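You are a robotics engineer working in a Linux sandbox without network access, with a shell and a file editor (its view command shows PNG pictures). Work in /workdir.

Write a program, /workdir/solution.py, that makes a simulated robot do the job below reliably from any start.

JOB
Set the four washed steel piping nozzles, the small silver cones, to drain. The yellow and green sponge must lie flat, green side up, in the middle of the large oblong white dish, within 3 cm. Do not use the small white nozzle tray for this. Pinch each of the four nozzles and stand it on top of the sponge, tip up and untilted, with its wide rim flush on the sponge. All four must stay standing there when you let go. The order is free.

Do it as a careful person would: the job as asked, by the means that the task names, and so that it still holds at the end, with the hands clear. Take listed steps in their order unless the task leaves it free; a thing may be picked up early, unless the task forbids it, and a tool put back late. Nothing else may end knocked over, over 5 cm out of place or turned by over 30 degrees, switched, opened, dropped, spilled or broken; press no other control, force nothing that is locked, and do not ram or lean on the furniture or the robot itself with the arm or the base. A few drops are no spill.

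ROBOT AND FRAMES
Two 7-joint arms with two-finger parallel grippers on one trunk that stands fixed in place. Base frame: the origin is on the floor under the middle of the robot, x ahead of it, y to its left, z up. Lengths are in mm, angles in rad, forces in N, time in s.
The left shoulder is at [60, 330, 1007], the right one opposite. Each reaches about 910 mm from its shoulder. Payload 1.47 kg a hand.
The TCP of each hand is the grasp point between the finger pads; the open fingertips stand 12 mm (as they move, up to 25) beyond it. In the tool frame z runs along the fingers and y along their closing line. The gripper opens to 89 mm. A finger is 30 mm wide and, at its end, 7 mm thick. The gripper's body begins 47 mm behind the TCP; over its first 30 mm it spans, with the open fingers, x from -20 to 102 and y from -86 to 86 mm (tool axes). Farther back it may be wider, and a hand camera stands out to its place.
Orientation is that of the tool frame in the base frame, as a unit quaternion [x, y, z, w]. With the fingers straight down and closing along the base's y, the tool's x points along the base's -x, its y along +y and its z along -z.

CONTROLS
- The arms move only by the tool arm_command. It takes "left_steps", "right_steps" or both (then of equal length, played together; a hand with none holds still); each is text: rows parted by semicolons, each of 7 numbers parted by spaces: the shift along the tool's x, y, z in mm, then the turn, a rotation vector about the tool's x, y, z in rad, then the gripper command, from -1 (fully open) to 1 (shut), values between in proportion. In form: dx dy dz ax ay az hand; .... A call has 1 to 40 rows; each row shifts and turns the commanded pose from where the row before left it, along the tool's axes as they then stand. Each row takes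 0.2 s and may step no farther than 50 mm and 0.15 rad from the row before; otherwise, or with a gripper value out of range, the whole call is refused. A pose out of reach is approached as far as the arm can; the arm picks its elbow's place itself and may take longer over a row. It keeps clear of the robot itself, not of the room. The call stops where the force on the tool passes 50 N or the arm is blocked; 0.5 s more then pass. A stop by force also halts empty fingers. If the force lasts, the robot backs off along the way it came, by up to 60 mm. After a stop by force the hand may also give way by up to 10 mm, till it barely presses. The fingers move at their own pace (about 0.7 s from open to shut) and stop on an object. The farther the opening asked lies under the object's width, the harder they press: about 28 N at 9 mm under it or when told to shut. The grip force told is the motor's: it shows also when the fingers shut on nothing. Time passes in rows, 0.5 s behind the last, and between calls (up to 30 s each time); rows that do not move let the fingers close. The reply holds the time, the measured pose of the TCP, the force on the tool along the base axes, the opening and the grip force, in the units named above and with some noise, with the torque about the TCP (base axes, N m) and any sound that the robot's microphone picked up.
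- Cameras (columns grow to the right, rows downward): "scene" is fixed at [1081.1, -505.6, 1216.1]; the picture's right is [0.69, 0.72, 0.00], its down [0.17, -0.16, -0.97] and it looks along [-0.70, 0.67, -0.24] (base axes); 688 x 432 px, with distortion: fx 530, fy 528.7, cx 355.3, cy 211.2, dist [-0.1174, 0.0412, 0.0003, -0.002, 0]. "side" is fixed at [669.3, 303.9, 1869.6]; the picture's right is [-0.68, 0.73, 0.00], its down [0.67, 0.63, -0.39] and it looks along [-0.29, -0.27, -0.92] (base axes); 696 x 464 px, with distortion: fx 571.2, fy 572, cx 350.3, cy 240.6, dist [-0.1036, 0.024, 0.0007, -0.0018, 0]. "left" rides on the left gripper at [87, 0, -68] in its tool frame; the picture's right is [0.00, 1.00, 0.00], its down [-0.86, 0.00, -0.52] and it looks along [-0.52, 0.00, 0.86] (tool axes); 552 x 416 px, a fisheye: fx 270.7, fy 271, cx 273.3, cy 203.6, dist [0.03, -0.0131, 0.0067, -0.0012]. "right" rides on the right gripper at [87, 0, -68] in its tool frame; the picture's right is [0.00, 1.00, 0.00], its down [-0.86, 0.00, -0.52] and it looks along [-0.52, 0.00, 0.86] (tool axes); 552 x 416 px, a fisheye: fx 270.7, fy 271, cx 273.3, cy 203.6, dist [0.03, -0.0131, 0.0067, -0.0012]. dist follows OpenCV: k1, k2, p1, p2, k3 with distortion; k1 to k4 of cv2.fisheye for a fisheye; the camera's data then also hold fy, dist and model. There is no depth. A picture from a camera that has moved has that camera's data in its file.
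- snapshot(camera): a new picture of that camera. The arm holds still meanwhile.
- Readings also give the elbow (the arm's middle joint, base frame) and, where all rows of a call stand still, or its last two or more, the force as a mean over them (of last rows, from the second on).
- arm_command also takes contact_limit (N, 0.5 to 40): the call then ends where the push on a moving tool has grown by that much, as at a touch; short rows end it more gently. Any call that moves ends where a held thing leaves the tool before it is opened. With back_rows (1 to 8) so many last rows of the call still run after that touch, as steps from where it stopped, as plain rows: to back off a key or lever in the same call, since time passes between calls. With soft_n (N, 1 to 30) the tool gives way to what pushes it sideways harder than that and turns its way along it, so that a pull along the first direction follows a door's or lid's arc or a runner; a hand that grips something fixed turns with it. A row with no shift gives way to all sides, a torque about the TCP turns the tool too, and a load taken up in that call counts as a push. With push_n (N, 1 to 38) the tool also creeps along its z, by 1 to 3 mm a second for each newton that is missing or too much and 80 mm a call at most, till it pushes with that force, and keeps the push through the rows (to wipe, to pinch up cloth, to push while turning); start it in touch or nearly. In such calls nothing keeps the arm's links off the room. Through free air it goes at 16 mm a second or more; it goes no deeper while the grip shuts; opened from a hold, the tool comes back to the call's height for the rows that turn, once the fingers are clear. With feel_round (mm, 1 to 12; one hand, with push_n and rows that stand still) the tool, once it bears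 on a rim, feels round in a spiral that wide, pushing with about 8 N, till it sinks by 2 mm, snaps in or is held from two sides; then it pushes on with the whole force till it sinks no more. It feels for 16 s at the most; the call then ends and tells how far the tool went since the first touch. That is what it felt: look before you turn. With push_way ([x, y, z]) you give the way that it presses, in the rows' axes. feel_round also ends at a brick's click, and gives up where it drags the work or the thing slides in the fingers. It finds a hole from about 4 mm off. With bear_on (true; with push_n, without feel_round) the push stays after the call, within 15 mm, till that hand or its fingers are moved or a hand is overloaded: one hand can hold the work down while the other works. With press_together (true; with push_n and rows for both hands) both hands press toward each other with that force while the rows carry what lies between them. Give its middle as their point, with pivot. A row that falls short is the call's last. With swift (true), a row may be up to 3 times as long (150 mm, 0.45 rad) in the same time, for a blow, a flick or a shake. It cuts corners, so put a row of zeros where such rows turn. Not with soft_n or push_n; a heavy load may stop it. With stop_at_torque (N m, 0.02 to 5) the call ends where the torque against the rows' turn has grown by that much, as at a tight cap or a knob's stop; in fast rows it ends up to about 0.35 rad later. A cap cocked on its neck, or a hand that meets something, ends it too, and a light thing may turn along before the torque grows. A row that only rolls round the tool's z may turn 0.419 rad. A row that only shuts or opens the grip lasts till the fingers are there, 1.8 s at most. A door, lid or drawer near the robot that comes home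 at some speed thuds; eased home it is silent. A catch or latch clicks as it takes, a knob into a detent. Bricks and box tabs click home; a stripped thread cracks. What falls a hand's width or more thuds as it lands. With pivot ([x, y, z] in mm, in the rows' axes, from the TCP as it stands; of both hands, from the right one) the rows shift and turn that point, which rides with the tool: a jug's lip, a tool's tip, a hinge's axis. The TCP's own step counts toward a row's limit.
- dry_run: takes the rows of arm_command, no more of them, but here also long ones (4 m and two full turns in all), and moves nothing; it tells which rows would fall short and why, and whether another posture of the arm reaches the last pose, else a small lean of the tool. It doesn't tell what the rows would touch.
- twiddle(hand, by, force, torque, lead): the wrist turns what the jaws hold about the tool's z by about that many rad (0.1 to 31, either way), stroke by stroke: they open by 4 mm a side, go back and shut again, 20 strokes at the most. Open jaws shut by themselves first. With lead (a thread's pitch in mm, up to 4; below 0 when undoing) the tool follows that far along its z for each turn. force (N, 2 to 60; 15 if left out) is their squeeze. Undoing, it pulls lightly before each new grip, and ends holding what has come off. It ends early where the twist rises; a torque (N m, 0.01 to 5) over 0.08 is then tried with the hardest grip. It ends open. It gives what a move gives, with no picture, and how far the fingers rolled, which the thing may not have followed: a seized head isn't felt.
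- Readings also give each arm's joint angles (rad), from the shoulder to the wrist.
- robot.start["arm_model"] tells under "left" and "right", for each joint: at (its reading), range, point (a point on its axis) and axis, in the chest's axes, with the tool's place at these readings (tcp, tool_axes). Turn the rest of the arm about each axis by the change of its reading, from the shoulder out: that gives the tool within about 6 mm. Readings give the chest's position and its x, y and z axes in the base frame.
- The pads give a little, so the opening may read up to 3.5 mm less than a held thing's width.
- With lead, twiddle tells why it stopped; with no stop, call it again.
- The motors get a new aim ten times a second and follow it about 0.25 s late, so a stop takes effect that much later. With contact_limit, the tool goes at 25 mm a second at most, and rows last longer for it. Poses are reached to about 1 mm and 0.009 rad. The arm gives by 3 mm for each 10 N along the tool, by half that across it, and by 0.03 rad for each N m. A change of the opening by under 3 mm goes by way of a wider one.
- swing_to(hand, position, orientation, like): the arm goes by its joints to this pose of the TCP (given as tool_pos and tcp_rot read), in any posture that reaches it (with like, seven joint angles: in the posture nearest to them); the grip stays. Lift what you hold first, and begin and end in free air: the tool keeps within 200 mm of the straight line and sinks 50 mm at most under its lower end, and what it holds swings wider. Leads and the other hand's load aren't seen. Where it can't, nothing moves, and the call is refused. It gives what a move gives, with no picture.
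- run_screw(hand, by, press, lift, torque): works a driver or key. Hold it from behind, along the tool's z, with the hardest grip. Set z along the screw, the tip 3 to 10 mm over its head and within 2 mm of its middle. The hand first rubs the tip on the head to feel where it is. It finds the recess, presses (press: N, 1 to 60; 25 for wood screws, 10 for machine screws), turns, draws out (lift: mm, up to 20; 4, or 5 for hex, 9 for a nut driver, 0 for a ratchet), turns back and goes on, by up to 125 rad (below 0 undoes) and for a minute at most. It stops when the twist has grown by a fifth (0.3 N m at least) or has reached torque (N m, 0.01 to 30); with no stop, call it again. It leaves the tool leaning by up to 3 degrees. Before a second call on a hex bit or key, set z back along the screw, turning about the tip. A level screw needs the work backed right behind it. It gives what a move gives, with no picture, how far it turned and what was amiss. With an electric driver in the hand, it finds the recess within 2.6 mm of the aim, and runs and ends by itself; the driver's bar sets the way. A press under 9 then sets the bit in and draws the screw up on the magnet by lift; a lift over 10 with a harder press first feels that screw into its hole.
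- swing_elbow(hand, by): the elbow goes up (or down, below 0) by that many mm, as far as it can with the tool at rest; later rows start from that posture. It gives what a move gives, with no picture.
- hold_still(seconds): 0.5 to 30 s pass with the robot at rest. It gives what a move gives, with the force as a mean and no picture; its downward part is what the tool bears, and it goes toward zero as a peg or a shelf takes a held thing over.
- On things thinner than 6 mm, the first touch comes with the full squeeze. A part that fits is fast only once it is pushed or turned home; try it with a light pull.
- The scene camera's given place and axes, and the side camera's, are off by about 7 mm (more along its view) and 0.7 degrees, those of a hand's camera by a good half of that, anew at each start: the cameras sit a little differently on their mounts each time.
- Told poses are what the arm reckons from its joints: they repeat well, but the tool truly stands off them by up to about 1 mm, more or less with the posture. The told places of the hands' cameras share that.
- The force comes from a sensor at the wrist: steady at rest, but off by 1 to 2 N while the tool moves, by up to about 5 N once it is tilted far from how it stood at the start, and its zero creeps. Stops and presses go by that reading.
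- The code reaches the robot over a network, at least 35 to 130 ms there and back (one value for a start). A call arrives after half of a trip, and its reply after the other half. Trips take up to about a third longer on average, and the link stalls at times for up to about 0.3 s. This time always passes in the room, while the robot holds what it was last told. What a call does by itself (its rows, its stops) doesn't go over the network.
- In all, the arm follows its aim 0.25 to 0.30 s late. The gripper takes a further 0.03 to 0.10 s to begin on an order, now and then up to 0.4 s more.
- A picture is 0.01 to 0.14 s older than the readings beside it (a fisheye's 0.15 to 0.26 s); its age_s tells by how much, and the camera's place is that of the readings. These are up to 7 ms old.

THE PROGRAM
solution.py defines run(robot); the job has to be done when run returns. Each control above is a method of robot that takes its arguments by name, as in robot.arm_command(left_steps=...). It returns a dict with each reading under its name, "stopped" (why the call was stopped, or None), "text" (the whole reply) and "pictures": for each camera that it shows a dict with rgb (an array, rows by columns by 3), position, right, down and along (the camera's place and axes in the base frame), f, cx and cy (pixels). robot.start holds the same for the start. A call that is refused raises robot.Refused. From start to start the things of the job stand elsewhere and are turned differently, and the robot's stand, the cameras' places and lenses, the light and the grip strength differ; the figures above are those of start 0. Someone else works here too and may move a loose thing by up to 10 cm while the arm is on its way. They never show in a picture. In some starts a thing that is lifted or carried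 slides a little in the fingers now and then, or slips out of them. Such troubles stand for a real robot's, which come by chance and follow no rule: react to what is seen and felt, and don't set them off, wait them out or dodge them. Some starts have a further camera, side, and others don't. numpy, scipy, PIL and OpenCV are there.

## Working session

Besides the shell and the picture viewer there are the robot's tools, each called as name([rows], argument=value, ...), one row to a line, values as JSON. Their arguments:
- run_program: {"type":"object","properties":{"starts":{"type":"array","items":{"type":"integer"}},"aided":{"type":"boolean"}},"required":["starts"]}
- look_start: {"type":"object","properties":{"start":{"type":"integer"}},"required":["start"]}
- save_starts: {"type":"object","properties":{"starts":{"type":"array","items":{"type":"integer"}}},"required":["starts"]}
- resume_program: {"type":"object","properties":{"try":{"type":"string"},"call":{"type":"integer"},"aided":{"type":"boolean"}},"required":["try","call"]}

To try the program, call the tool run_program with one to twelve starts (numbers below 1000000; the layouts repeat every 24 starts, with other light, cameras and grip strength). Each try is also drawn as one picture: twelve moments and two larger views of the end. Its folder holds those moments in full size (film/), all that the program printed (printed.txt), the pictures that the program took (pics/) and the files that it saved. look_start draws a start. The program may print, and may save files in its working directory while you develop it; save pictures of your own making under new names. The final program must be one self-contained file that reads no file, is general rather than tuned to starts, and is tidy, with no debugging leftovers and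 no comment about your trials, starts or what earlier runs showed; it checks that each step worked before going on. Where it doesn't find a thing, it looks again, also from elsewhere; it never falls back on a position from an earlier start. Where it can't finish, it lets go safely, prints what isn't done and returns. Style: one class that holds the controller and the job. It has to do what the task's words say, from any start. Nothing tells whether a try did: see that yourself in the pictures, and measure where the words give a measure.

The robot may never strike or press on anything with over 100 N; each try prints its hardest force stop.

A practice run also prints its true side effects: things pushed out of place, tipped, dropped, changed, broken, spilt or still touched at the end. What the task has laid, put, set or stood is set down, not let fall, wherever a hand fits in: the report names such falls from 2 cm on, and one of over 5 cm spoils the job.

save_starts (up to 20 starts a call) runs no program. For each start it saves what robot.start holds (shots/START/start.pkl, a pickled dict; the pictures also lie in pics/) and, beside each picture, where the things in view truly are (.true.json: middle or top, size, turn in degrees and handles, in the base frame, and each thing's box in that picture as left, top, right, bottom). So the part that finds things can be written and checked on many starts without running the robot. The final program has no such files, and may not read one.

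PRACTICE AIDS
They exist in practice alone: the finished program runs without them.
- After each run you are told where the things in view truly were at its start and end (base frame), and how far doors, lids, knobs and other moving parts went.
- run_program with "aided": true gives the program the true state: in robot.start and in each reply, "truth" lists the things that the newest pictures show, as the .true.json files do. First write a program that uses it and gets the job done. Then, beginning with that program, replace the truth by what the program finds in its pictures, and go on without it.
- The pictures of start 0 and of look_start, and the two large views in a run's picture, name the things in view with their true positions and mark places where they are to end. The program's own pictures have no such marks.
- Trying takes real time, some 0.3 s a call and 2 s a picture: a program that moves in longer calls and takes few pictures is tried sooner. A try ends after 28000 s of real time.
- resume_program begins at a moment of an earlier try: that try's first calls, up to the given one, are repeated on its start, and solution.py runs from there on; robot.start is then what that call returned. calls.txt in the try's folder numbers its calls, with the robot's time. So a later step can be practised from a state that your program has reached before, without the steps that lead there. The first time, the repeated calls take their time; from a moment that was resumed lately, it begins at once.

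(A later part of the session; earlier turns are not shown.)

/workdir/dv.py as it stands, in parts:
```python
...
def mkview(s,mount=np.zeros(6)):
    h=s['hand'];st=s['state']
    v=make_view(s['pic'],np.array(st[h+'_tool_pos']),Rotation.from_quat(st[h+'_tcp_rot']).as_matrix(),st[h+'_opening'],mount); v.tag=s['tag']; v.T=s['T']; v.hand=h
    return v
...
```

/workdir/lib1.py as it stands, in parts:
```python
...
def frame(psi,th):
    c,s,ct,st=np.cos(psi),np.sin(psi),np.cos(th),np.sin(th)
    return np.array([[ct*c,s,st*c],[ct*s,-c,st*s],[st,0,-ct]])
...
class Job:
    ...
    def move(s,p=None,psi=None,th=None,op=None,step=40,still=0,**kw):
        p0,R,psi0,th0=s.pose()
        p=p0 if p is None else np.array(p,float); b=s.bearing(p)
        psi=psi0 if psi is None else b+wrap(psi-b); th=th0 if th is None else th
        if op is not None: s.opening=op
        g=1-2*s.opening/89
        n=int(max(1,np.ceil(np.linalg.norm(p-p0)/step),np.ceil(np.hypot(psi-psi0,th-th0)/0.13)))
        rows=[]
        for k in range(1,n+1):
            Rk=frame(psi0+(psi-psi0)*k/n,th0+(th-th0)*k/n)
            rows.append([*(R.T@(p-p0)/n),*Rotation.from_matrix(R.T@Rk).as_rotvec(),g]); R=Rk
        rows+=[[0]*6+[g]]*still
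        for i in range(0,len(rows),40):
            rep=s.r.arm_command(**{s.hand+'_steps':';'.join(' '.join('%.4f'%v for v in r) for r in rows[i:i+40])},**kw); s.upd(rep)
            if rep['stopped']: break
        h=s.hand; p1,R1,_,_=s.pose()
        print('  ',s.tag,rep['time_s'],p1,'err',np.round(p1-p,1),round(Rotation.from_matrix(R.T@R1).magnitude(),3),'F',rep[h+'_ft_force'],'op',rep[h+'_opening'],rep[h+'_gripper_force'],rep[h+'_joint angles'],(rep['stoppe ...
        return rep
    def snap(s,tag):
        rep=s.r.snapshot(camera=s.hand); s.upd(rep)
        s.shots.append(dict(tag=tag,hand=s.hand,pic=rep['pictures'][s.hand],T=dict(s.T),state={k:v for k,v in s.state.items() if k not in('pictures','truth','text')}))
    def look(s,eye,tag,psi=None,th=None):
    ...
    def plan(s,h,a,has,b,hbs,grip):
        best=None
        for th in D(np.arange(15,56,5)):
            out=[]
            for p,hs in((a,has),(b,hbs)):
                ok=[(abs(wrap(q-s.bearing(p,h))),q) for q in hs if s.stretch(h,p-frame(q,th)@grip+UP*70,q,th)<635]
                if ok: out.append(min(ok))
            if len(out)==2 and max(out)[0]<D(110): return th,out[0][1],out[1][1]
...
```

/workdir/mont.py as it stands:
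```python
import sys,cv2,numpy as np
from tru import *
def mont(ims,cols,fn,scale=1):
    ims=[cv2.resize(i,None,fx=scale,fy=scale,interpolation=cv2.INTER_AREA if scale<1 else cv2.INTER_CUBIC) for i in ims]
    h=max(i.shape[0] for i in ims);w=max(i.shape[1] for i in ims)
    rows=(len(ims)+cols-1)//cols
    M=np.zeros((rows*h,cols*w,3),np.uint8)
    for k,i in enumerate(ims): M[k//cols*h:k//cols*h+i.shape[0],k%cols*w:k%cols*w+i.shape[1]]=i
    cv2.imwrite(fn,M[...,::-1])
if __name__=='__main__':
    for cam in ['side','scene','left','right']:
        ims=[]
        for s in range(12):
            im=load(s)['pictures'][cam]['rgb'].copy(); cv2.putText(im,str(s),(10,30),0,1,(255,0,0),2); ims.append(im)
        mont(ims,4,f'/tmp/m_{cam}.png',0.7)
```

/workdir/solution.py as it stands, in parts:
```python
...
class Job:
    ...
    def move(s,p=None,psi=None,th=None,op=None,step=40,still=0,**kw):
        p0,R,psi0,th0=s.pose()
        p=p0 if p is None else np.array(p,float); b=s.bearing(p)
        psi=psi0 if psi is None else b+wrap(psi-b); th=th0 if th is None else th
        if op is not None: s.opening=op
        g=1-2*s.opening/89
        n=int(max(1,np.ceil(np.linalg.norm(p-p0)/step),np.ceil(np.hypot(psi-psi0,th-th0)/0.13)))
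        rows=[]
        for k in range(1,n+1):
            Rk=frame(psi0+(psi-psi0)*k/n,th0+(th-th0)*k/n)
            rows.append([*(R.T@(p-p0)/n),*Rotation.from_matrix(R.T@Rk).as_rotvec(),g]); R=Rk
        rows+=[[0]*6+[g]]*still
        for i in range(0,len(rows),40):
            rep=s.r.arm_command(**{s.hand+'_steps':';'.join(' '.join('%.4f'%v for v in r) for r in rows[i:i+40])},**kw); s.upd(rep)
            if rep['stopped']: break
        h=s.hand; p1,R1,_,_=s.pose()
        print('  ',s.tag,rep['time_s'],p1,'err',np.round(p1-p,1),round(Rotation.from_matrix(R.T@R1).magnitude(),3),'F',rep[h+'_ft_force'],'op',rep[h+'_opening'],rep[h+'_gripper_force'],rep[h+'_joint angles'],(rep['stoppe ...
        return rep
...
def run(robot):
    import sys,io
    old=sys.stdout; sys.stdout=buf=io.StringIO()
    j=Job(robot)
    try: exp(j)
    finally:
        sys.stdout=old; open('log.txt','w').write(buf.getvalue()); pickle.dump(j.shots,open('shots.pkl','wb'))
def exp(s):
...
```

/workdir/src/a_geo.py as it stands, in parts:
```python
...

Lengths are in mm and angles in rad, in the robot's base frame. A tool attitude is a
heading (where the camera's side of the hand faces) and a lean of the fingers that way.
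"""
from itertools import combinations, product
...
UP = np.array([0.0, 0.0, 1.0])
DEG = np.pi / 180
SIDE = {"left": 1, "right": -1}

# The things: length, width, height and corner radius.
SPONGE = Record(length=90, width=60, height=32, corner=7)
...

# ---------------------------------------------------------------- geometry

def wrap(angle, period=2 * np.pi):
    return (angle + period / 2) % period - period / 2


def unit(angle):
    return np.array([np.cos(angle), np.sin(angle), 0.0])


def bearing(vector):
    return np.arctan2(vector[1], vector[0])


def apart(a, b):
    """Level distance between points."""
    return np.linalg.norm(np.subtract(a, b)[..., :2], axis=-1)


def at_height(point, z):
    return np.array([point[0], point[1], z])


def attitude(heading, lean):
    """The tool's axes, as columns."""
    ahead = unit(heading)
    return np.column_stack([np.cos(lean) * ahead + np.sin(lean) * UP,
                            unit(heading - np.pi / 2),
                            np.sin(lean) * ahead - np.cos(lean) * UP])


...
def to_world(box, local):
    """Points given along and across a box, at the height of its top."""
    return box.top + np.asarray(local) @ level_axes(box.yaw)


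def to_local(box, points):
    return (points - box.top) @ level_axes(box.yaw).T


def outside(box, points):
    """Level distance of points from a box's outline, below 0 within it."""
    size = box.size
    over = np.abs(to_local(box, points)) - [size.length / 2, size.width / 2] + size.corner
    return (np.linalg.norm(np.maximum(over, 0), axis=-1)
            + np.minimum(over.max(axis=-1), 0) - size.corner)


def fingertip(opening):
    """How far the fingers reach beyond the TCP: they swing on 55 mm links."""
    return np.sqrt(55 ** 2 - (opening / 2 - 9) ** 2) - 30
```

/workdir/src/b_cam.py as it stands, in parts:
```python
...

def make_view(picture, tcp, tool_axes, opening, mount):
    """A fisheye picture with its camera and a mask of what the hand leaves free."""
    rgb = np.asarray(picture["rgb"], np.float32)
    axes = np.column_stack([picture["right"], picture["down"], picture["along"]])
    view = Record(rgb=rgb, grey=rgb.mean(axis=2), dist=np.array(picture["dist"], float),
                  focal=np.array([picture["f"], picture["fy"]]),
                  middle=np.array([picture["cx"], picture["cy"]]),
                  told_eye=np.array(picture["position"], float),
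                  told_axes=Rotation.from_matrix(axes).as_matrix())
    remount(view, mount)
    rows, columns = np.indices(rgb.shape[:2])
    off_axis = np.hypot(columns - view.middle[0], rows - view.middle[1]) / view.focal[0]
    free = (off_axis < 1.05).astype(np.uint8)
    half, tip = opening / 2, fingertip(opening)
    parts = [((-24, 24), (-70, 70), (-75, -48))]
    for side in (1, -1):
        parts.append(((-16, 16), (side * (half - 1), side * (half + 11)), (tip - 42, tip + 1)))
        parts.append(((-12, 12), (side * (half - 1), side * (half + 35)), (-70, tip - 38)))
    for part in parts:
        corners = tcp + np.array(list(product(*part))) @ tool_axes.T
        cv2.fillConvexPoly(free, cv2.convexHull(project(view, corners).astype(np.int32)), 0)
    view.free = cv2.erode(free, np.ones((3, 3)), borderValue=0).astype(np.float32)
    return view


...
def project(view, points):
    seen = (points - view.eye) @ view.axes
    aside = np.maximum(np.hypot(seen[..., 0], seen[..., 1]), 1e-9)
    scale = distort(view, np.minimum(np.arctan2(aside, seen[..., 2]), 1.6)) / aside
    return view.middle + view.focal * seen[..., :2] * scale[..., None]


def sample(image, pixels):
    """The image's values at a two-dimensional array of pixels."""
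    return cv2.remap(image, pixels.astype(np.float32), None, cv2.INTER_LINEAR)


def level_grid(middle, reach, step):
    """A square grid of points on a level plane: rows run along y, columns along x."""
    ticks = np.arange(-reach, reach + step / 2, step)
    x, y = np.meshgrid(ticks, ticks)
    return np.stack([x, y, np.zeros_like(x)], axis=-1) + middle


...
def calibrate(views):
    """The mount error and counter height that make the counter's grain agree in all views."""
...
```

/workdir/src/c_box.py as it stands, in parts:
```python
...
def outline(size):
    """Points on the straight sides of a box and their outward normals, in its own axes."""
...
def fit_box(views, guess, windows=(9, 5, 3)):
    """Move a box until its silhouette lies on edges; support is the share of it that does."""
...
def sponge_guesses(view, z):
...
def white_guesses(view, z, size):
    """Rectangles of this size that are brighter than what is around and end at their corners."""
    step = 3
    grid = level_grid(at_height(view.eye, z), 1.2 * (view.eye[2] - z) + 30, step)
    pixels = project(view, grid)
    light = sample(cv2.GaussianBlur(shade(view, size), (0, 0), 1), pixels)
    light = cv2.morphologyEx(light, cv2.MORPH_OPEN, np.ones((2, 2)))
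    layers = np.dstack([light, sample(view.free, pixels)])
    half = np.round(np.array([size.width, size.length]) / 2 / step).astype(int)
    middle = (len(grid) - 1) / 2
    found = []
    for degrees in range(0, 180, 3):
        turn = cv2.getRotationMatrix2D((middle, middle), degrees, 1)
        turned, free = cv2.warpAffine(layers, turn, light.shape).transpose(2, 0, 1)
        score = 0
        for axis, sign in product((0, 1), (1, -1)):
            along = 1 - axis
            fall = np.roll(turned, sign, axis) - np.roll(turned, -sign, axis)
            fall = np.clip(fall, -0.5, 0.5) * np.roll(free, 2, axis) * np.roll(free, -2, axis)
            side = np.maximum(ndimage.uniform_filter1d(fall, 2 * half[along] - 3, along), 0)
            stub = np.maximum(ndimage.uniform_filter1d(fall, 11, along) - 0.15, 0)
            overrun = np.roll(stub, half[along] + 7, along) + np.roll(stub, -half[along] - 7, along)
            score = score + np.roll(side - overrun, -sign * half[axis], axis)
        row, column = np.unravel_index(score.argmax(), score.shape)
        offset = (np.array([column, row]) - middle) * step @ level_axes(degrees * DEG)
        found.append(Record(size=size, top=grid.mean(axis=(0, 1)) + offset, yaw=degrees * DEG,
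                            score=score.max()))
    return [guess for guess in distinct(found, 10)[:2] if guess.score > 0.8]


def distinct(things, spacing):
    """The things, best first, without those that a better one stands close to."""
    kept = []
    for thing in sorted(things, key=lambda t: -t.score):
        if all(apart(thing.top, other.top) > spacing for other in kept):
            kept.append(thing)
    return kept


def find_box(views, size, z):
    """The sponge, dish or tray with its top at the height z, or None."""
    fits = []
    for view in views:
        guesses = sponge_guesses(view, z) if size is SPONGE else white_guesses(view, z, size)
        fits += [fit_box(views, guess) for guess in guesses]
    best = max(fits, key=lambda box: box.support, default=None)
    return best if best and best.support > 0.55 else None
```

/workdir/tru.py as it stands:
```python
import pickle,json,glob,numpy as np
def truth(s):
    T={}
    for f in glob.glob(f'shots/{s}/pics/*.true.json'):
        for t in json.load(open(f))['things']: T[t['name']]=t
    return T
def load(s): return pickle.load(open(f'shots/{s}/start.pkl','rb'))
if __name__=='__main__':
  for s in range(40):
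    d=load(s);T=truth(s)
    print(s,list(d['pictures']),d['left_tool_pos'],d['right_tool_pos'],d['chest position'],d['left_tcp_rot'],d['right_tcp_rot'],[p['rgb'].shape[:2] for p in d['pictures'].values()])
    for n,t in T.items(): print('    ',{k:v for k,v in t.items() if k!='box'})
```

```bash
cd /workdir && python3 - <<'EOF'
s=open('src/a_geo.py').read()
s=s.replace('''Lengths are in mm and angles in rad, in the robot's base frame. A tool attitude is a
heading (where the camera's side of the hand faces) and a lean of the fingers that way.
''','''Lengths are in mm and angles in rad, in the robot's base frame. A pose is an array of the
TCP's x, y and z, the heading (where the camera's side of the hand faces) and the lean of
the fingers that way.
''')
s=s[:s.index("# The things: length")]+'''SPONGE = Record(name="sponge", length=90, width=60, height=32, corner=7)
DISH = Record(name="dish", length=200, width=130, height=20, corner=9)
TRAY = Record(name="nozzle tray", length=130, width=75, height=20, corner=9)
WALL = 4  # thickness of the dish's and the tray's walls and floor
NOZZLE_HEIGHT = 34
NOZZLE_RADIUS = 10.3
NOZZLE_TAPER = 0.21  # radius lost for each mm of height
SPOTS = np.array([(-29, -14), (-10, 14), (10, -14), (29, 14)])  # a zigzag leaves the fingers room

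SHOULDER = np.array([60, 330, 1007])
SPAN = 640  # the most that is asked of an arm from its shoulder to its wrist
OPEN = 89
PAD_HALF = 15
ROW_TIME = 0.2
# Where the left hand's camera surveys the counter from: x, y, z, heading and lean in degrees.
SURVEY = ((430, 60, 1330, -110, 15), (560, -20, 1380, -35, 31), (600, 170, 1300, 45, 20),
          (480, 40, 1200, -40, 50), (500, 40, 1160, 10, -5))


'''+s[s.index("# ---------------------------------------------------------------- geometry"):]
s+='''def tool_axes(pose):
    return attitude(*pose[3:])


def carried(points, pose):
    """Where points given in the tool's frame are at this pose."""
    return pose[:3] + points @ tool_axes(pose).T


def pose_with(offset, point, heading, lean):
    """The pose that has the offset, given in the tool's frame, at the point."""
    return np.r_[point - attitude(heading, lean) @ offset, heading, lean]


def raised(pose, by):
    return pose + [0, 0, by, 0, 0]


def shoulder(hand):
    return SHOULDER * [1, SIDE[hand], 1]


def twist(hand, pose):
    """How far the heading is turned from straight out along the arm."""
    return wrap(pose[3] - bearing(pose[:3] - shoulder(hand)))


def reaches(hand, pose):
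    """Whether the wrist joint, 247 mm behind the TCP and 76 mm off its axis, is within the span."""
    along = tool_axes(pose)[:, 2]
    span = pose[:3] - 247 * along - shoulder(hand)
    across = span - (span @ along) * along
    return (np.linalg.norm(span - 76 * across / np.linalg.norm(across)) < SPAN
            and abs(twist(hand, pose)) < 150 * DEG)


def hand_shape(opening):
    """Points on the fingers, their links, the gripper's body and the wrist, in the tool's frame."""
    half, tip = opening / 2, fingertip(opening)
    points = np.array([
        *product(np.linspace(-PAD_HALF, PAD_HALF, 5), (half, half + 9), tip - np.arange(0, 41, 10)),
        *product((-12, 12), (half + 20, half + 35), (tip - 42, tip - 60)),
        *product(np.linspace(-20, 102, 7), (10, 35, 60, 86), (-47,)),
        *product((-50,), (0, 20, 40), np.arange(-280, -79, 25))])
    return np.vstack([points, points * [1, -1, 1]])


def clearance(things, points):
    """How far the nearest of the points is from the nearest rim, sponge or nozzle."""
    least = np.inf
    for thing in things:
        if hasattr(thing, "axis"):
            along = (points - thing.base) @ thing.axis
            aside = np.linalg.norm(points - thing.base - along[..., None] * thing.axis, axis=-1)
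            aside -= NOZZLE_RADIUS - NOZZLE_TAPER * along
            beyond = np.maximum(along - NOZZLE_HEIGHT, -along)
        else:
            aside = outside(thing, points)
            if thing.size is not SPONGE:
                aside = np.abs(aside + WALL / 2) - WALL / 2
            beyond = points[..., 2] - thing.top[2]
        least = np.minimum(least, np.maximum(aside, beyond).min(axis=-1))
    return least


def lifted_clear(pose, shape, things, margin):
    while clearance(things, carried(shape, pose)) < margin:
        pose = raised(pose, 4)
    return pose


def make_grip(footprint, width, squeeze, play, lean, shift, over):
    """A pinch on a standing thing whose middle is shifted along the pads, the fingertips' lowest
    corner being over its foot by so much. The offset is the foot's middle in the tool's frame."""
    level = attitude(0, lean)
    height = over + (PAD_HALF + shift) * np.sin(lean)
    offset = [shift, 0, fingertip(width(height))] - height * UP @ level
    return Record(lean=lean, offset=offset, load=offset + footprint @ level[:2],
                  shut=width(height) - squeeze, open=width(height) + play)


def nozzle_grip(lean, shift, over):
    rim = NOZZLE_RADIUS * np.array([unit(angle)[:2] for angle in np.arange(0, 360, 30) * DEG])
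    return make_grip(rim, lambda height: 2 * (NOZZLE_RADIUS - NOZZLE_TAPER * height),
                     5.5, 10, lean, shift, over)


def sponge_grip(lean, over):
    return make_grip(outline(SPONGE)[0], lambda height: SPONGE.width,
                     8, 20, lean, -13 * np.tan(lean), over)


'''
open('src/a_geo.py','w').write(s)
s=open('src/b_cam.py').read()
s=s.replace("def make_view(picture, tcp, tool_axes, opening, mount):","def make_view(picture, pose, opening, mount, load=None):")
s=s.replace('''    for part in parts:
        corners = tcp + np.array(list(product(*part))) @ tool_axes.T
        cv2.fillConvexPoly(free, cv2.convexHull(project(view, corners).astype(np.int32)), 0)
''','''    parts = [carried(np.array(list(product(*part))), pose) for part in parts]
    if load is not None:
        parts.append(np.vstack([carried(load, raised(pose, by)) for by in (-5, NOZZLE_HEIGHT)]))
    for corners in parts:
        cv2.fillConvexPoly(free, cv2.convexHull(project(view, corners).astype(np.int32)), 0)
''').replace("what the hand leaves free","what the hand and its load leave free")
open('src/b_cam.py','w').write(s)
EOF
cat > src/d_noz.py <<'EOF'
# ---------------------------------------------------------------- nozzles

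def disc(diameter):
    return cv2.getStructuringElement(cv2.MORPH_ELLIPSE, (diameter, diameter))


def dark_tips(view, floor):
    """Nozzles standing at the height floor, by their tips' holes, which are black from above."""
    step, z = 0.5, floor + NOZZLE_HEIGHT - 1
    grid = level_grid(at_height(view.eye, z), 0.45 * (view.eye[2] - z), step)
    pixels = project(view, grid)
    light = cv2.GaussianBlur(sample(view.rgb[..., 1], pixels), (0, 0), 1) + 3
    dark = 1 - light / cv2.morphologyEx(light, cv2.MORPH_CLOSE, disc(31))
    free = cv2.erode(sample(view.free, pixels), disc(9), borderValue=0) > 0.99
    labels, count = ndimage.label(cv2.dilate((dark > 0.6).astype(np.uint8), disc(5)))
    tips = []
    for label in range(1, count + 1):
        hole = (labels == label) & (dark > 0.6)
        middle, radius = cv2.minEnclosingCircle(grid[hole][:, :2].astype(np.float32))
        if free[hole].all() and radius < 7 and dark[hole].max() > 0.7:
            tips.append(Record(base=at_height(middle, floor), axis=UP,
                               score=-apart(middle, view.eye[:2])))
    return tips


def standing_on(box, views):
    """The upright nozzles on the sponge or in the tray, each from the view most nearly above it."""
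    floor = box.top[2] if box.size is SPONGE else box.top[2] - box.size.height + WALL
    inset = 2 if box.size is SPONGE else NOZZLE_RADIUS
    return distinct([tip for view in views for tip in dark_tips(view, floor)
                     if outside(box, tip.base) < -inset], 15)


EOF
cat > src/e_job.py <<'EOF'
# ---------------------------------------------------------------- the job

class Job:
    """Works in rounds: look, move one thing, look again. A step that fails raises RuntimeError."""

    def __init__(self, robot):
        self.robot = robot
        self.readings = robot.start
        self.hand = "right"
        self.opening = OPEN
        self.grip = None
        self.mounts = {}
        self.counter = None
        self.sponge, self.dish, self.tray = (Record(size=size, top=None, yaw=0.0)
                                             for size in (SPONGE, DISH, TRAY))
        self.on_sponge, self.in_tray, self.strays = [], [], []

    # ---- moving

    def reading(self, name):
        return self.readings[f"{self.hand}_{name}"]

    def axes(self):
        return Rotation.from_quat(self.reading("tcp_rot")).as_matrix()

    def pose(self):
        axes = self.axes()
        return np.r_[self.reading("tool_pos"), np.arctan2(axes[0, 1], -axes[1, 1]),
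                     np.arctan2(axes[2, 0], -axes[2, 2])]

    def unwound(self, pose):
        """The pose with its heading counted so that turns between poses spare the wrist's stop."""
        outward = bearing(pose[:3] - shoulder(self.hand))
        return np.r_[pose[:3], outward + twist(self.hand, pose), pose[4]]

    def command(self, *poses, speed=200, opening=None, rest=0, **options):
        """Go through the poses in straight lines; returns why the arm stopped early, if it did."""
        self.opening = self.opening if opening is None else opening
        last, axes, rows = self.unwound(self.pose()), self.axes(), []
        for goal in map(self.unwound, poses):
            count = max(np.linalg.norm((goal - last)[:3]) / (speed * ROW_TIME),
                        np.linalg.norm((goal - last)[3:]) / 0.13)
            for pose in np.linspace(last, goal, int(count) + 2)[1:]:
                turn = Rotation.from_matrix(axes.T @ tool_axes(pose)).as_rotvec()
                rows.append([*(pose - last)[:3] @ axes, *turn])
                last, axes = pose, tool_axes(pose)
        rows = [" ".join(f"{value:.4f}" for value in (*row, 1 - 2 * self.opening / OPEN))
                for row in rows + [[0] * 6] * rest]
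        for first in range(0, len(rows), 40):
            steps = {f"{self.hand}_steps": ";".join(rows[first:first + 40])}
            self.readings = self.robot.arm_command(**steps, **options)
            if self.readings["stopped"]:
                break
        return self.readings["stopped"]

    def move(self, *poses, **options):
        """A move that has to arrive, with what is held still in the fingers."""
        stopped = self.command(*poses, **options)
        if stopped and not self.grip and "left the tool" in stopped:
            stopped = self.command(*poses, **options)
        self.check_hold()
        if stopped or (poses and np.linalg.norm((self.pose() - poses[-1])[:3]) > 5):
            raise RuntimeError(f"the {self.hand} hand did not arrive: {stopped or 'out of reach'}")

    def check_hold(self):
        if self.grip and self.reading("gripper_force") < 1.5:
            self.grip = None
            raise RuntimeError("nothing is between the fingers")

    def fly(self, goal, **options):
        """Take the empty hand to a pose, passing high over the things unless it is near."""
        start = self.pose()
        z = max(start[2], goal[2], self.counter + 130 if apart(start, goal) > 80 else 0)
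        self.move(raised(start, z - start[2]), raised(goal, z - goal[2]), goal, **options)

    def park(self):
        start, side = self.pose(), SIDE[self.hand]
        self.move(raised(start, np.clip(1220 - start[2], 0, 100)),
                  np.array([300, 470 * side, 1250, -100 * DEG * side, 0]), opening=OPEN)

    def use(self, hand):
        if hand != self.hand:
            self.park()
            self.hand = hand
        if hand not in self.mounts:
            self.survey()

    def best_hand(self):
        """The hand that has to stretch least for what is still to do."""
        def effort(hand):
            sources = [nozzle.base for nozzle in self.in_tray + self.strays]
            if not sources and len(self.on_sponge) < len(SPOTS):
                sources = to_world(self.tray, [(-45, 0), (45, 0)])
            return (max(720, apart(self.dish.top, shoulder(hand)) - 30,
                        *(apart(source, shoulder(hand)) for source in sources))
                    + 25 * (hand != self.hand))
        return min(SIDE, key=effort)

    # ---- looking

    def things(self, but=None):
        return [thing for thing in (self.sponge, self.dish, self.tray, *self.on_sponge,
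                                    *self.in_tray, *self.strays) if thing is not but]

    def view(self):
        picture = self.robot.snapshot(camera=self.hand)["pictures"][self.hand]
        return make_view(picture, self.pose(), self.reading("opening"),
                         self.mounts.get(self.hand, np.zeros(6)), self.grip and self.grip.load)

    def camera(self):
        """The hand camera's place in the tool's frame."""
        start = self.robot.start
        axes = Rotation.from_quat(start[f"{self.hand}_tcp_rot"]).as_matrix()
        return np.subtract(start["pictures"][self.hand]["position"],
                           start[f"{self.hand}_tool_pos"]) @ axes

    def look(self, point, height):
        """A view from so high over the point, or from as near to there as the arm gets."""
        heading = bearing(point - shoulder(self.hand))
        poses = (pose_with(self.camera(), point + UP * height - short * unit(heading), heading, lean)
                 for short in range(0, 1000, 10) for lean in np.arange(30, 56, 5) * DEG)
        poses = (lifted_clear(pose, hand_shape(OPEN), self.things(), 12) for pose in poses)
        self.fly(next(pose for pose in poses if reaches(self.hand, pose)), opening=OPEN, rest=2)
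        return self.view()

    def survey(self):
        """Look over the whole counter; the first time, that also calibrates the hand's camera."""
        side, views = SIDE[self.hand], []
        for x, y, z, heading, lean in SURVEY:
            pose = pose_with(self.camera(), (x, y * side, z), heading * DEG * side, lean * DEG)
            self.move(pose, opening=OPEN, rest=2)
            views.append(self.view())
        if self.hand not in self.mounts:
            calibration = calibrate(views)
            if calibration is None:
                raise RuntimeError("the counter cannot be made out")
            self.mounts[self.hand], self.counter = calibration
        for box in (self.dish, self.tray, self.sponge):
            self.notice(box, views)

    def notice(self, box, views):
        """Bring the box's place up to date if the views show it; tells whether they do."""
        found = None if box.top is None else fit_box(views, box)
        if found is None or found.support < 0.8:
            z = self.counter + box.size.height if found is None else box.top[2]
            found = find_box(views, box.size, z, found, self.dish if box is self.tray else None)
        if found is None:
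            return False
        in_dish = box is self.sponge and self.dish.top is not None and outside(self.dish, found.top) < 0
        box.top = at_height(found.top, self.counter + box.size.height + WALL * in_dish)
        box.yaw += wrap(found.yaw - box.yaw, np.pi)
        return True

    def locate(self, box):
        """See the box from straight above, surveying the counter if it is not where it was."""
        for _ in range(3):
            before = box.top
            if not self.notice(box, [self.look(box.top, 210)]):
                self.survey()
            elif apart(box.top, before) < 25:
                return
        raise RuntimeError(f"the {box.size.name} is not to be seen")

    def nozzles_on(self, box):
        """Look down on both halves of the sponge or the tray for the nozzles that stand there."""
        for _ in range(3):
            before = box.top
            halves = to_world(box, np.array([(1, 0), (-1, 0)]) * box.size.length * 0.22)
            tips = NOZZLE_HEIGHT if box is self.sponge else NOZZLE_HEIGHT + WALL - box.size.height
            views = [self.look(half, tips + 140) for half in halves]
            if not self.notice(box, views):
                self.locate(box)
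            elif apart(box.top, before) < 8:
                return standing_on(box, views)
        raise RuntimeError(f"the {box.size.name} does not stay put")

    # ---- planning

    def stance(self, grip, foot, headings, leans, things, loaded):
        """The cost and the pose of the roomiest easy way to have the grip's foot at a place."""
        poses = [pose_with(grip.offset, foot, heading, lean) for heading, lean in product(headings, leans)]
        poses = [pose for pose in poses if reaches(self.hand, raised(pose, 45))]
        if not poses:
            return np.inf, None
        shape = np.vstack([hand_shape(grip.open), grip.load][:1 + loaded])
        rooms = clearance(things, np.array([carried(shape, pose) for pose in poses]))
        costs = [0.6 * max(0, 7 - room) ** 2 + 2 * abs(twist(self.hand, pose))
                 + 0.6 * (pose[4] - grip.lean) / DEG if room > 0.5 else np.inf
                 for pose, room in zip(poses, rooms)]
        return min(costs), poses[np.argmin(costs)]

    def choose_grip(self, grips, taking, placing):
        """Of grips with their costs, the best for both ends of a transfer, and its taking pose."""
        best = np.inf, None, None
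        for cost, grip in sorted(grips, key=lambda pair: pair[0]):
            if cost < best[0]:
                taking_cost, pose = taking(grip)
                if cost + taking_cost < best[0]:
                    best = min(best, (cost + taking_cost + placing(grip)[0], grip, pose),
                               key=lambda plan: plan[0])
        if best[1] is None:
            raise RuntimeError("the hand has no room or reach for a grip")
        return best[1:]

    def route(self, start, goal, things):
        """Poses that take the load from over the start to over the goal, as low as is clear."""
        start, goal = self.unwound(start), self.unwound(goal)
        sag = 7 * UP @ tool_axes(start)
        shape = np.vstack([hand_shape(self.grip.open), self.grip.load - sag])
        low = self.counter + DISH.height + 12
        routes = []
        for bend in (0 * UP, *(45 * unit(angle) for angle in np.arange(0, 360, 45) * DEG)):
            via = goal + np.r_[bend, 0, 0]
            way = np.vstack([np.linspace(start, via, int(apart(start, via) / 15) + 2),
                             np.linspace(via, goal, int(apart(via, goal) / 14) + 1)[1:]])
            way = [raised(pose, low - carried(self.grip.offset, pose)[2]) for pose in way]
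            way = np.array([lifted_clear(pose, shape, things, 5) for pose in way])
            way[:, 2] = ndimage.maximum_filter1d(way[:, 2], 3)
            routes.append(way)
        return min(routes, key=lambda way: (sum(not reaches(self.hand, pose) for pose in way),
                                            np.sum((way[:, 2] - low) ** 3)))

    # ---- handling

    def take(self, grip, pose, things):
        above = lifted_clear(raised(pose, 40), hand_shape(grip.open), things, 8)
        self.fly(above, opening=grip.open, speed=120, rest=1)
        self.move(pose, speed=25, contact_limit=3)
        self.command(opening=grip.shut, rest=2)
        self.grip = grip
        self.grip.taken_at = pose
        self.check_hold()

    def set_down(self, pose):
        """Lower the load until it touches, let go and lift the fingers off it."""
        touched = self.command(raised(pose, -8), speed=8, contact_limit=1.5)
        self.check_hold()
        if not touched:
            raise RuntimeError("nothing bears the load where it should stand")
        self.release()

    def release(self):
        self.command(opening=self.grip.open, rest=2)
        self.grip = None
        self.move(raised(self.pose(), 45), speed=60)

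    def transfer(self, thing, grips, taking, placing, support):
        """Take a thing to its place on the support, aiming anew if that has moved meanwhile."""
        grip, pose = self.choose_grip(grips, taking, placing)
        self.take(grip, pose, self.things())
        for _ in range(3):
            cost, goal = placing(grip)
            if cost == np.inf:
                break
            self.move(*self.route(self.pose(), goal, self.things(but=thing)), speed=80, rest=2)
            before = Record(**vars(support))
            if not self.notice(support, [self.view()]):
                break
            if apart(to_world(support, SPOTS), to_world(before, SPOTS)).max() < 3:
                return self.set_down(goal)
            for nozzle in self.on_sponge:
                nozzle.base = at_height(to_world(support, to_local(before, nozzle.base)), nozzle.base[2])
        raise RuntimeError(f"the {support.size.name} is no longer where it was")

    def recover(self):
        """Put back what is still held and get the fingers clear of everything."""
        if self.grip:
            home = self.grip.taken_at
            z = max(self.pose()[2], home[2] + 45) + 30
            self.command(raised(self.pose(), z - self.pose()[2]), raised(home, z - home[2]), speed=80)
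            self.command(raised(self.pose(), home[2] - 8 - self.pose()[2]), speed=12, contact_limit=2)
            self.command(opening=self.grip.open, rest=2)
            self.grip = None
        if self.counter and self.pose()[2] < self.counter + 110:
            self.command(opening=min(OPEN, self.opening + 16), rest=2)
            self.command(raised(self.pose(), self.counter + 115 - self.pose()[2]), speed=60)

    # ---- the steps

    def lay_sponge(self):
        sponge, dish = self.sponge, self.dish
        before = sponge.top
        if not self.notice(sponge, [self.look(sponge.top, 150)]) or apart(sponge.top, before) > 25:
            raise RuntimeError("the sponge is no longer where it was")
        others = [dish, self.tray, *self.in_tray, *self.strays]

        def taking(grip):
            return self.stance(grip, sponge.top - UP * SPONGE.height, sponge.yaw + np.array([0, np.pi]),
                               [grip.lean], others, False)

        def placing(grip):
            away = dish.top - shoulder(self.hand)
            nearer = np.clip((np.hypot(*away[:2]) - 700) / 3, 0, 15) * unit(bearing(away))
            local = np.clip(to_local(dish, dish.top - nearer), (-15, -9), (15, 9))
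            return self.stance(grip, at_height(to_world(dish, local), self.counter + WALL),
                               dish.yaw + np.arange(4) * np.pi / 2, [grip.lean], others, True)

        grips = [(0.3 * lean + over, sponge_grip(lean * DEG, over))
                 for lean in range(15, 56, 5) for over in (6, 22)]
        self.transfer(sponge, grips, taking, placing, dish)

    def settled(self, nozzle):
        return apart(to_world(self.sponge, SPOTS), nozzle.base).min() < 7 and self.flush(nozzle)

    def flush(self, nozzle):
        return outside(self.sponge, nozzle.base) < -NOZZLE_RADIUS

    def stand_nozzle(self, nozzle):
        seen = dark_tips(self.look(nozzle.base, NOZZLE_HEIGHT + 140), nozzle.base[2])
        seen = [tip for tip in seen if apart(tip.base, nozzle.base) < 5]
        if not seen:
            raise RuntimeError("the nozzle is no longer where it was")
        nozzle.base = seen[0].base
        others = self.things(but=nozzle)
        turns = np.arange(0, 360, 15) * DEG

        def taking(grip):
            return self.stance(grip, nozzle.base, self.tray.yaw + turns, [grip.lean], others, False)

        def placing(grip):
            onward = sum(unit(bearing(self.sponge.top - origin))
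                         for origin in (shoulder(self.hand), self.tray.top))
            spots = [spot for spot in to_world(self.sponge, SPOTS)
                     if all(apart(spot, other.base) > 25 for other in self.on_sponge if other is not nozzle)]
            if not spots:
                return np.inf, None
            return self.stance(grip, max(spots, key=lambda spot: spot @ onward), self.sponge.yaw + turns,
                               grip.lean + np.arange(0, 13, 4) * DEG, others, False)

        grips = [(lean + 0.2 * abs(shift) + 0.8 * over, nozzle_grip(lean * DEG, shift, over))
                 for lean in range(6, 50, 4) for shift in (0, 4, -4) for over in (5, 19)]
        self.transfer(nozzle, grips, taking, placing, self.sponge)

    def next_nozzle(self):
        astray = [nozzle for nozzle in self.on_sponge if not self.settled(nozzle)]
        if astray:
            return astray[0]
        self.in_tray = self.nozzles_on(self.tray)
        if not self.in_tray:
            raise RuntimeError("no further nozzle is to be seen")
        return min(self.in_tray, key=lambda nozzle: apart(nozzle.base, shoulder(self.hand)))

    def undone(self):
        """What the last look showed to be missing."""
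        if self.dish.top is None or self.sponge.top is None or apart(self.sponge.top, self.dish.top) > 24:
            return "the sponge does not lie in the middle of the dish, and no nozzle drains there"
        missing = len(SPOTS) - sum(map(self.flush, self.on_sponge))
        return f"{missing} of the nozzles do not stand on the sponge" if missing > 0 else None

    def work_a_round(self):
        """Check the state of the job and do its next step; tells whether nothing was left to do."""
        if any(box.top is None for box in (self.sponge, self.dish, self.tray)):
            self.park()
            self.hand = "left" if self.hand == "right" else "right"
            self.survey()
            return False
        self.use(self.best_hand())
        self.locate(self.dish)
        self.on_sponge = self.nozzles_on(self.sponge)
        if not self.undone():
            return True
        if apart(self.sponge.top, self.dish.top) > 24:
            self.lay_sponge()
        else:
            self.stand_nozzle(self.next_nozzle())
        return False

    def run(self):
        for _ in range(ROUNDS):
            try:
                if self.work_a_round():
                    break
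            except (RuntimeError, self.robot.Refused) as trouble:
                print(f"Looking again, as {trouble}.")
                self.recover()
        self.park()
        print(f"Not done: {self.undone()}." if self.undone() else "The four nozzles drain on the sponge.")


def run(robot):
    Job(robot).run()
EOF
```

```text
(no output)
```

```bash
cd /workdir && python3 - <<'EOF'
s=open('src/c_box.py').read()
s=s[:s.index("def find_box")]+'''def find_box(views, last, z, beside=None):
    """The box, at its last place or elsewhere with its top at the height z, or None."""
    fits = [] if last.top is None else [fit_box(views, last)]
    if not fits or fits[0].support < 0.8:
        for view in views:
            guesses = sponge_guesses(view, z) if last.size is SPONGE else white_guesses(view, z, last.size)
            fits += [fit_box(views, guess) for guess in guesses]
    fits = [box for box in fits if box.support > 0.55
            and (beside is None or beside.top is None or outside(beside, box.top) > 0)]
    return max(fits, key=lambda box: box.support, default=None)


'''
open('src/c_box.py','w').write(s)
s=open('src/e_job.py').read()
old=s[s.index("        found = None if box.top is None else fit_box"):s.index("        if found is None:\n            return False")]
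s=s.replace(old,'''        found = find_box(views, box, self.counter + box.size.height, self.dish if box is self.tray else None)
''')
s=s.replace('self.reading("gripper_force") < 1.5','self.reading("gripper_force") < 0.7').replace("opening=min(OPEN, self.opening + 16)","opening=max(self.opening, 28)").replace("self.look(sponge.top, 150)","self.look(sponge.top, 140)")
open('src/e_job.py','w').write(s)
s=open('src/a_geo.py').read()
s=s.replace("ROW_TIME = 0.2\n","ROW_TIME = 0.2\nROUNDS = 24\n")
open('src/a_geo.py','w').write(s)
EOF
cat > dbg.py <<'EOF'


import pickle, time, traceback, sys
class Debug(Job):
    def __init__(s, r):
        super().__init__(r); s.T={}; s.shots=[]; s.f=open('log.txt','w'); s.upd(r.start); s.n=0
    def log(s,*a): print(*a,file=s.f,flush=True)
    def upd(s,rep):
        ch=[]
        for t in rep.get('truth',[]):
            o=s.T.get(t['name']); k='centre' if 'centre' in t else 'top'
            if o and k in t and k in o and (np.linalg.norm(np.subtract(o[k],t[k]))>1.5 or abs(o.get('tilt',0)-t.get('tilt',0))>2): ch.append((t['name'][:8],[int(x) for x in t[k]],t.get('tilt')))
            s.T[t['name']]=t
        return ch
    def command(s,*poses,**kw):
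        who=[f.name for f in traceback.extract_stack()[:-1] if f.name not in('move','fly','command')][-1]
        st=super().command(*poses,**kw); p=s.pose()
        s.log('  %6.1f'%s.readings['time_s'],who,s.hand[0],'%.0f %.0f %.1f h%.0f l%.0f'%(*p[:3],*p[3:]/DEG),'e%.1f'%np.linalg.norm((p-poses[-1])[:3]) if poses else '','F',s.reading('ft_force')[2],'op',s.reading('opening'),s.reading('gripper_force'),(st or '')[:40],*s.upd(s.readings))
        return st
    def view(s):
        who=[f.name for f in traceback.extract_stack()[:-1] if f.name not in('look','view','<listcomp>')][-1]
        rep=s.robot.snapshot(camera=s.hand); ch=s.upd(rep); pic=rep['pictures'][s.hand]
        if ch: s.log('   seen',*ch)
        a=(s.pose(),s.reading('opening'),s.mounts.get(s.hand,np.zeros(6)),s.grip and s.grip.load)
        s.shots.append(dict(tag=getattr(s,'tag',None) or who,hand=s.hand,pic={**pic,'rgb':cv2.imencode('.png',pic['rgb'])[1]},T=dict(s.T),args=a,t=s.readings['time_s']))
        return make_view(pic,*a)
    def notice(s,box,views):
        t=time.process_time(); r=super().notice(box,views)
        s.log('   notice #%d'%(len(s.shots)-1),box.size.name,r and (np.round(box.top,1),round(box.yaw/DEG,1)),'%.1fs'%(time.process_time()-t)); return r
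    def nozzles_on(s,box):
        r=super().nozzles_on(box); s.log('   nozzles on',box.size.name,[np.round(to_local(box,n.base),1).tolist() for n in r]); return r
    def choose_grip(s,*a):
        t=time.process_time(); g,p=super().choose_grip(*a); c,q=a[2](g)
        s.log('PLAN lean %.0f off %s pick cost %.1f tw %.0f place cost %.1f tw %.0f lean %.0f  %.1fs'%(g.lean/DEG,np.round(g.offset,1),a[1](g)[0],twist(s.hand,p)/DEG,c,twist(s.hand,q)/DEG,q[4]/DEG,time.process_time()-t)); return g,p
    def recover(s):
        s.log('TROUBLE',sys.exc_info()[1]); super().recover()
    def main(s): s.run()
def run(robot):
    j=Debug(robot)
    try: j.main()
    except BaseException:
        j.log(traceback.format_exc()); raise
    finally:
        pickle.dump(dict(shots=j.shots,mounts=j.mounts,counter=j.counter),open('shots.pkl','wb'))
EOF
cat > mk.sh <<'EOF'
#!/bin/bash
cd /workdir; cat src/[a-e]_*.py "$@" > solution.py; python3 -m py_compile solution.py && wc -l solution.py
EOF
chmod +x mk.sh; ./mk.sh dbg.py
cat > dv.py <<'EOF'
import pickle,glob,time,os,sys
for f in sorted(glob.glob('src/[a-e]_*.py')): exec(compile(open(f).read(),f,'exec'))
from mont import mont
def loadrun(d):
    S=pickle.load(open(d+'/shots.pkl','rb')); V=[]
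    if isinstance(S,list):
        cal=pickle.load(open('/tmp/cal_'+os.path.basename(d)+'.pkl','rb'))
        for s in S:
            h=s['hand'];st=s['state'];R=Rotation.from_quat(st[h+'_tcp_rot']).as_matrix()
            v=make_view(s['pic'],np.r_[st[h+'_tool_pos'],np.arctan2(R[0,1],-R[1,1]),np.arctan2(R[2,0],-R[2,2])],st[h+'_opening'],cal[h][0]); v.tag=s['tag']; v.T=s['T']; v.hand=h; v.z=cal[h][1]; V.append(v)
        return V,cal
    for s in S['shots']:
        a=s['args']; v=make_view({**s['pic'],'rgb':cv2.imdecode(s['pic']['rgb'],1)},a[0],a[1],S['mounts'].get(s['hand'],a[2]),a[3])
        v.tag=s['tag']; v.T=s['T']; v.hand=s['hand']; v.z=S['counter']; v.t=s['t']; v.pose=a[0]; V.append(v)
    return V,S['mounts']
def u8(a): return np.clip(a,0,255).astype(np.uint8).copy()
EOF
```

```text
881 solution.py
```

run_program(starts=[12], aided=true)

```text
start 12: the program crashed; ended at 72 s after 41 calls; force stops 0; side effects: none; picture: runs/010_start12/film.png
truly, at the start (base frame, mm): sponge middle [371.0, 179.0, 926.0]; coaster tray top [557.0, 247.0, 914.0], turned 145.0 degrees; star nozzle middle [556.0, -115.0, 931.0], turned 135.0 degrees; round nozzle middle [535.0, -94.0, 931.0], turned 135.0 degrees; leaf nozzle middle [514.0, -73.0, 931.0], turned 135.0 degrees; fluted nozzle middle [493.0, -52.0, 931.0], turned 135.0 degrees; nozzle tray middle [525.0, -83.0, 920.0], turned 135.0 degrees; white dish middle [557.0, 247.0, 920.0], turned 145.0 degrees
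truly, at the end (base frame, mm): sponge middle [558.0, 248.0, 930.0]; coaster tray top [557.0, 247.0, 914.0], turned 145.0 degrees; star nozzle middle [556.0, -115.0, 931.0], turned 135.0 degrees; round nozzle middle [535.0, -94.0, 931.0], turned 135.0 degrees; leaf nozzle middle [514.0, -73.0, 931.0], turned 135.0 degrees; fluted nozzle middle [493.0, -52.0, 931.0], turned 135.0 degrees; nozzle tray middle [525.0, -83.0, 920.0], turned 135.0 degrees; top kitchen unit drawer middle [612.0, 132.0, 788.0], slid to 0.0 (shut 0.0, open 475.0); white dish middle [557.0, 247.0, 920.0], turned 145.0 degrees; tumbler middle [785.0, 148.0, 956.0], turned 135.0 degrees; second kitchen unit drawer middle [612.0, 132.0, 643.0], slid to 0.0 (shut 0.0, open 475.0)
truly, parts that move: top kitchen unit drawer slides from 0 (shut) to 475 (open) mm: 0 at the start, 0 to 0 on the way, 0 at the end; second kitchen unit drawer slides from 0 (shut) to 475 (open) mm: 0 at the start, 0 to 0 on the way, 0 at the end
Traceback (most recent call last):
  File "solution.py", line 877, in run
    try: j.main()
         ~~~~~~^^
  File "solution.py", line 874, in main
    def main(s): s.run()
                 ~~~~~^^
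  File "solution.py", line 827, in run
    if self.work_a_round():
       ~~~~~~~~~~~~~~~~~^^
  File "solution.py", line 821, in work_a_round
    self.stand_nozzle(self.next_nozzle())
                      ~~~~~~~~~~~~~~~~^^
  File "solution.py", line 794, in next_nozzle
    self.in_tray = self.nozzles_on(self.tray)
                   ~~~~~~~~~~~~~~~^^^^^^^^^^^
  File "solution.py", line 868, in nozzles_on
    r=super().nozzles_on(box); s.log('   nozzles on',box.size.name,[np.round(to_local(box,n.base),1).tolist() for n in r]); return r
  File "solution.py", line 630, in nozzles_on
    return standing_on(box, views)
  File "solution.py", line 456, in standing_on
    return distinct([tip for view in views for tip in dark_tips(view, floor)
  File "solution.py", line 410, in distinct
    if all(apart(thing.top, other.top) > spacing for other in kept):
       ~~~^^^^^^^^^^^^^^^^^^^^^^^^^^^^^^^^^^^^^^^^^^^^^^^^^^^^^^^^^
  File "solution.py", line 410, in <genexpr>
    if all(apart(thing.top, other.top) > spacing for other in kept):
                 ^^^^^^^^^
AttributeError: 'types.SimpleNamespace' object has no attribute 'top'
```

```bash
cd /workdir && python3 - <<'EOF'
s=open('src/c_box.py').read()
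s=s.replace("def distinct(things, spacing):","def distinct(things, place, spacing):").replace("apart(thing.top, other.top) > spacing","apart(getattr(thing, place), getattr(other, place)) > spacing").replace("distinct(found, 10)",'distinct(found, "top", 10)')
open('src/c_box.py','w').write(s)
s=open('src/d_noz.py').read()
s=s.replace("-inset], 15)",'-inset], "base", 15)')
open('src/d_noz.py','w').write(s)
EOF
./mk.sh dbg.py; cut -c1-150 runs/010_start12/log.txt
```

```text
881 solution.py
     3.5 park r 300 -470 1249.7 h100 l-0 e0.5 F 0.0 op 88.7 0.1 
     6.5 survey l 453 121 1241.5 h-110 l15 e0.6 F 0.1 op 88.7 0.1 
     9.9 survey l 529 2 1277.9 h-35 l31 e0.5 F 0.3 op 88.7 0.1 
    13.4 survey l 559 130 1208.0 h45 l20 e1.3 F 0.1 op 88.7 0.0 
    17.1 survey l 478 42 1090.4 h-40 l50 e0.9 F 0.2 op 88.7 0.1 
    20.4 survey l 411 25 1099.8 h10 l-5 e0.7 F 0.2 op 88.7 0.0 
   notice #4 dish (array([559.3, 247.5, 929.7]), np.float64(-34.6)) 2.2s
   notice #4 nozzle tray (array([526.6, -84.3, 929.7]), np.float64(-44.8)) 2.1s
   notice #4 sponge (array([371.8, 180.2, 941.7]), np.float64(21.7)) 0.2s
    29.1 look l 519 256 1038.7 h-9 l30 e1.6 F 0.2 op 88.7 0.1 
   notice #5 dish (array([558.4, 247.1, 929.7]), np.float64(-34.5)) 0.0s
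    31.7 look l 353 204 1013.0 h-23 l30 e1.1 F 0.0 op 88.7 0.1 
    33.5 look l 319 193 1013.7 h-28 l30 e1.1 F 0.1 op 88.7 0.1 
   notice #7 sponge (array([372.1, 178.7, 941.7]), np.float64(21.9)) 0.0s
   nozzles on sponge []
    35.4 look l 337 196 980.3 h-26 l30 e0.8 F 0.4 op 88.7 0.2 
   notice #8 sponge (array([372.1, 178.9, 941.7]), np.float64(21.6)) 0.0s
PLAN lean 15 off [-5.8  0.  29.5] pick cost 1.7 tw 48 place cost 0.9 tw -25 lean 15  0.0s
    38.2 take l 370 178 979.8 h22 l15 e0.6 F 0.3 op 80.0 0.1 
    40.7 take l 370 179 939.3 h21 l15 e0.8 F 0.4 op 80.0 0.1 
    42.7 take l 370 178 940.4 h21 l15  F 2.3 op 54.0 5.7 
    47.0 transfer l 557 248 969.9 h-34 l15 e1.8 F 0.2 op 53.2 5.5  ('sponge', [558, 247, 954], None)
   notice #9 dish (array([558.2, 247.4, 929.7]), np.float64(-34.6)) 0.0s
    51.5 set_down l 557 249 945.1 h-34 l15 e9.4 F 0.9 op 53.2 5.5 stopped in row 18 (left hand): the force ('sponge', [558, 248, 930], None)
    53.0 release l 557 249 945.2 h-34 l15  F 0.1 op 80.4 0.1 
    54.5 release l 556 249 989.8 h-34 l15 e1.0 F 0.4 op 80.4 0.0 
    56.9 look l 520 254 1038.6 h-10 l30 e1.5 F 0.3 op 88.7 0.2 
   notice #10 dish (array([558.4, 247.1, 929.7]), np.float64(-34.5)) 0.0s
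    59.5 look l 354 203 1013.8 h-23 l30 e0.4 F 0.2 op 88.7 0.1 
    61.3 look l 319 192 1014.1 h-29 l30 e0.4 F 0.4 op 88.7 0.1 
   notice #12 sponge (array([562.3, 249.4, 945.7]), np.float64(-34.8)) 0.1s
    64.2 look l 539 246 1018.3 h-10 l30 e0.9 F 0.2 op 88.7 0.0 
    66.0 look l 506 267 1017.2 h-8 l30 e0.8 F 0.1 op 88.7 0.1 
   notice #14 sponge (array([559.2, 248. , 945.7]), np.float64(-34.6)) 0.0s
   nozzles on sponge []
    69.7 look l 517 -77 986.8 h-42 l30 e1.1 F 0.2 op 88.7 0.0 
    71.7 look l 477 -37 986.2 h-42 l30 e0.7 F 0.3 op 88.7 0.1 
   notice #16 nozzle tray (array([525.8, -83.5, 929.7]), np.float64(-45.0)) 0.0s
Traceback (most recent call last):
  File "solution.py", line 877, in run
    try: j.main()
         ~~~~~~^^
  File "solution.py", line 874, in main
    def main(s): s.run()
                 ~~~~~^^
  File "solution.py", line 827, in run
    if self.work_a_round():
       ~~~~~~~~~~~~~~~~~^^
  File "solution.py", line 821, in work_a_round
    self.stand_nozzle(self.next_nozzle())
                      ~~~~~~~~~~~~~~~~^^
  File "solution.py", line 794, in next_nozzle
    self.in_tray = self.nozzles_on(self.tray)
                   ~~~~~~~~~~~~~~~^^^^^^^^^^^
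  File "solution.py", line 868, in nozzles_on
    r=super().nozzles_on(box); s.log('   nozzles on',box.size.name,[np.round(to_local(box,n.base),1).tolist() for n in r]); return r
  File "solution.py", line 630, in nozzles_on
    return standing_on(box, views)
  File "solution.py", line 456, in standing_on
    return distinct([tip for view in views for tip in dark_tips(view, floor)
  File "solution.py", line 410, in distinct
    if all(apart(thing.top, other.top) > spacing for other in kept):
       ~~~^^^^^^^^^^^^^^^^^^^^^^^^^^^^^^^^^^^^^^^^^^^^^^^^^^^^^^^^^
  File "solution.py", line 410, in <genexpr>
    if all(apart(thing.top, other.top) > spacing for other in kept):
                 ^^^^^^^^^
AttributeError: 'types.SimpleNamespace' object has no attribute 'top'
```

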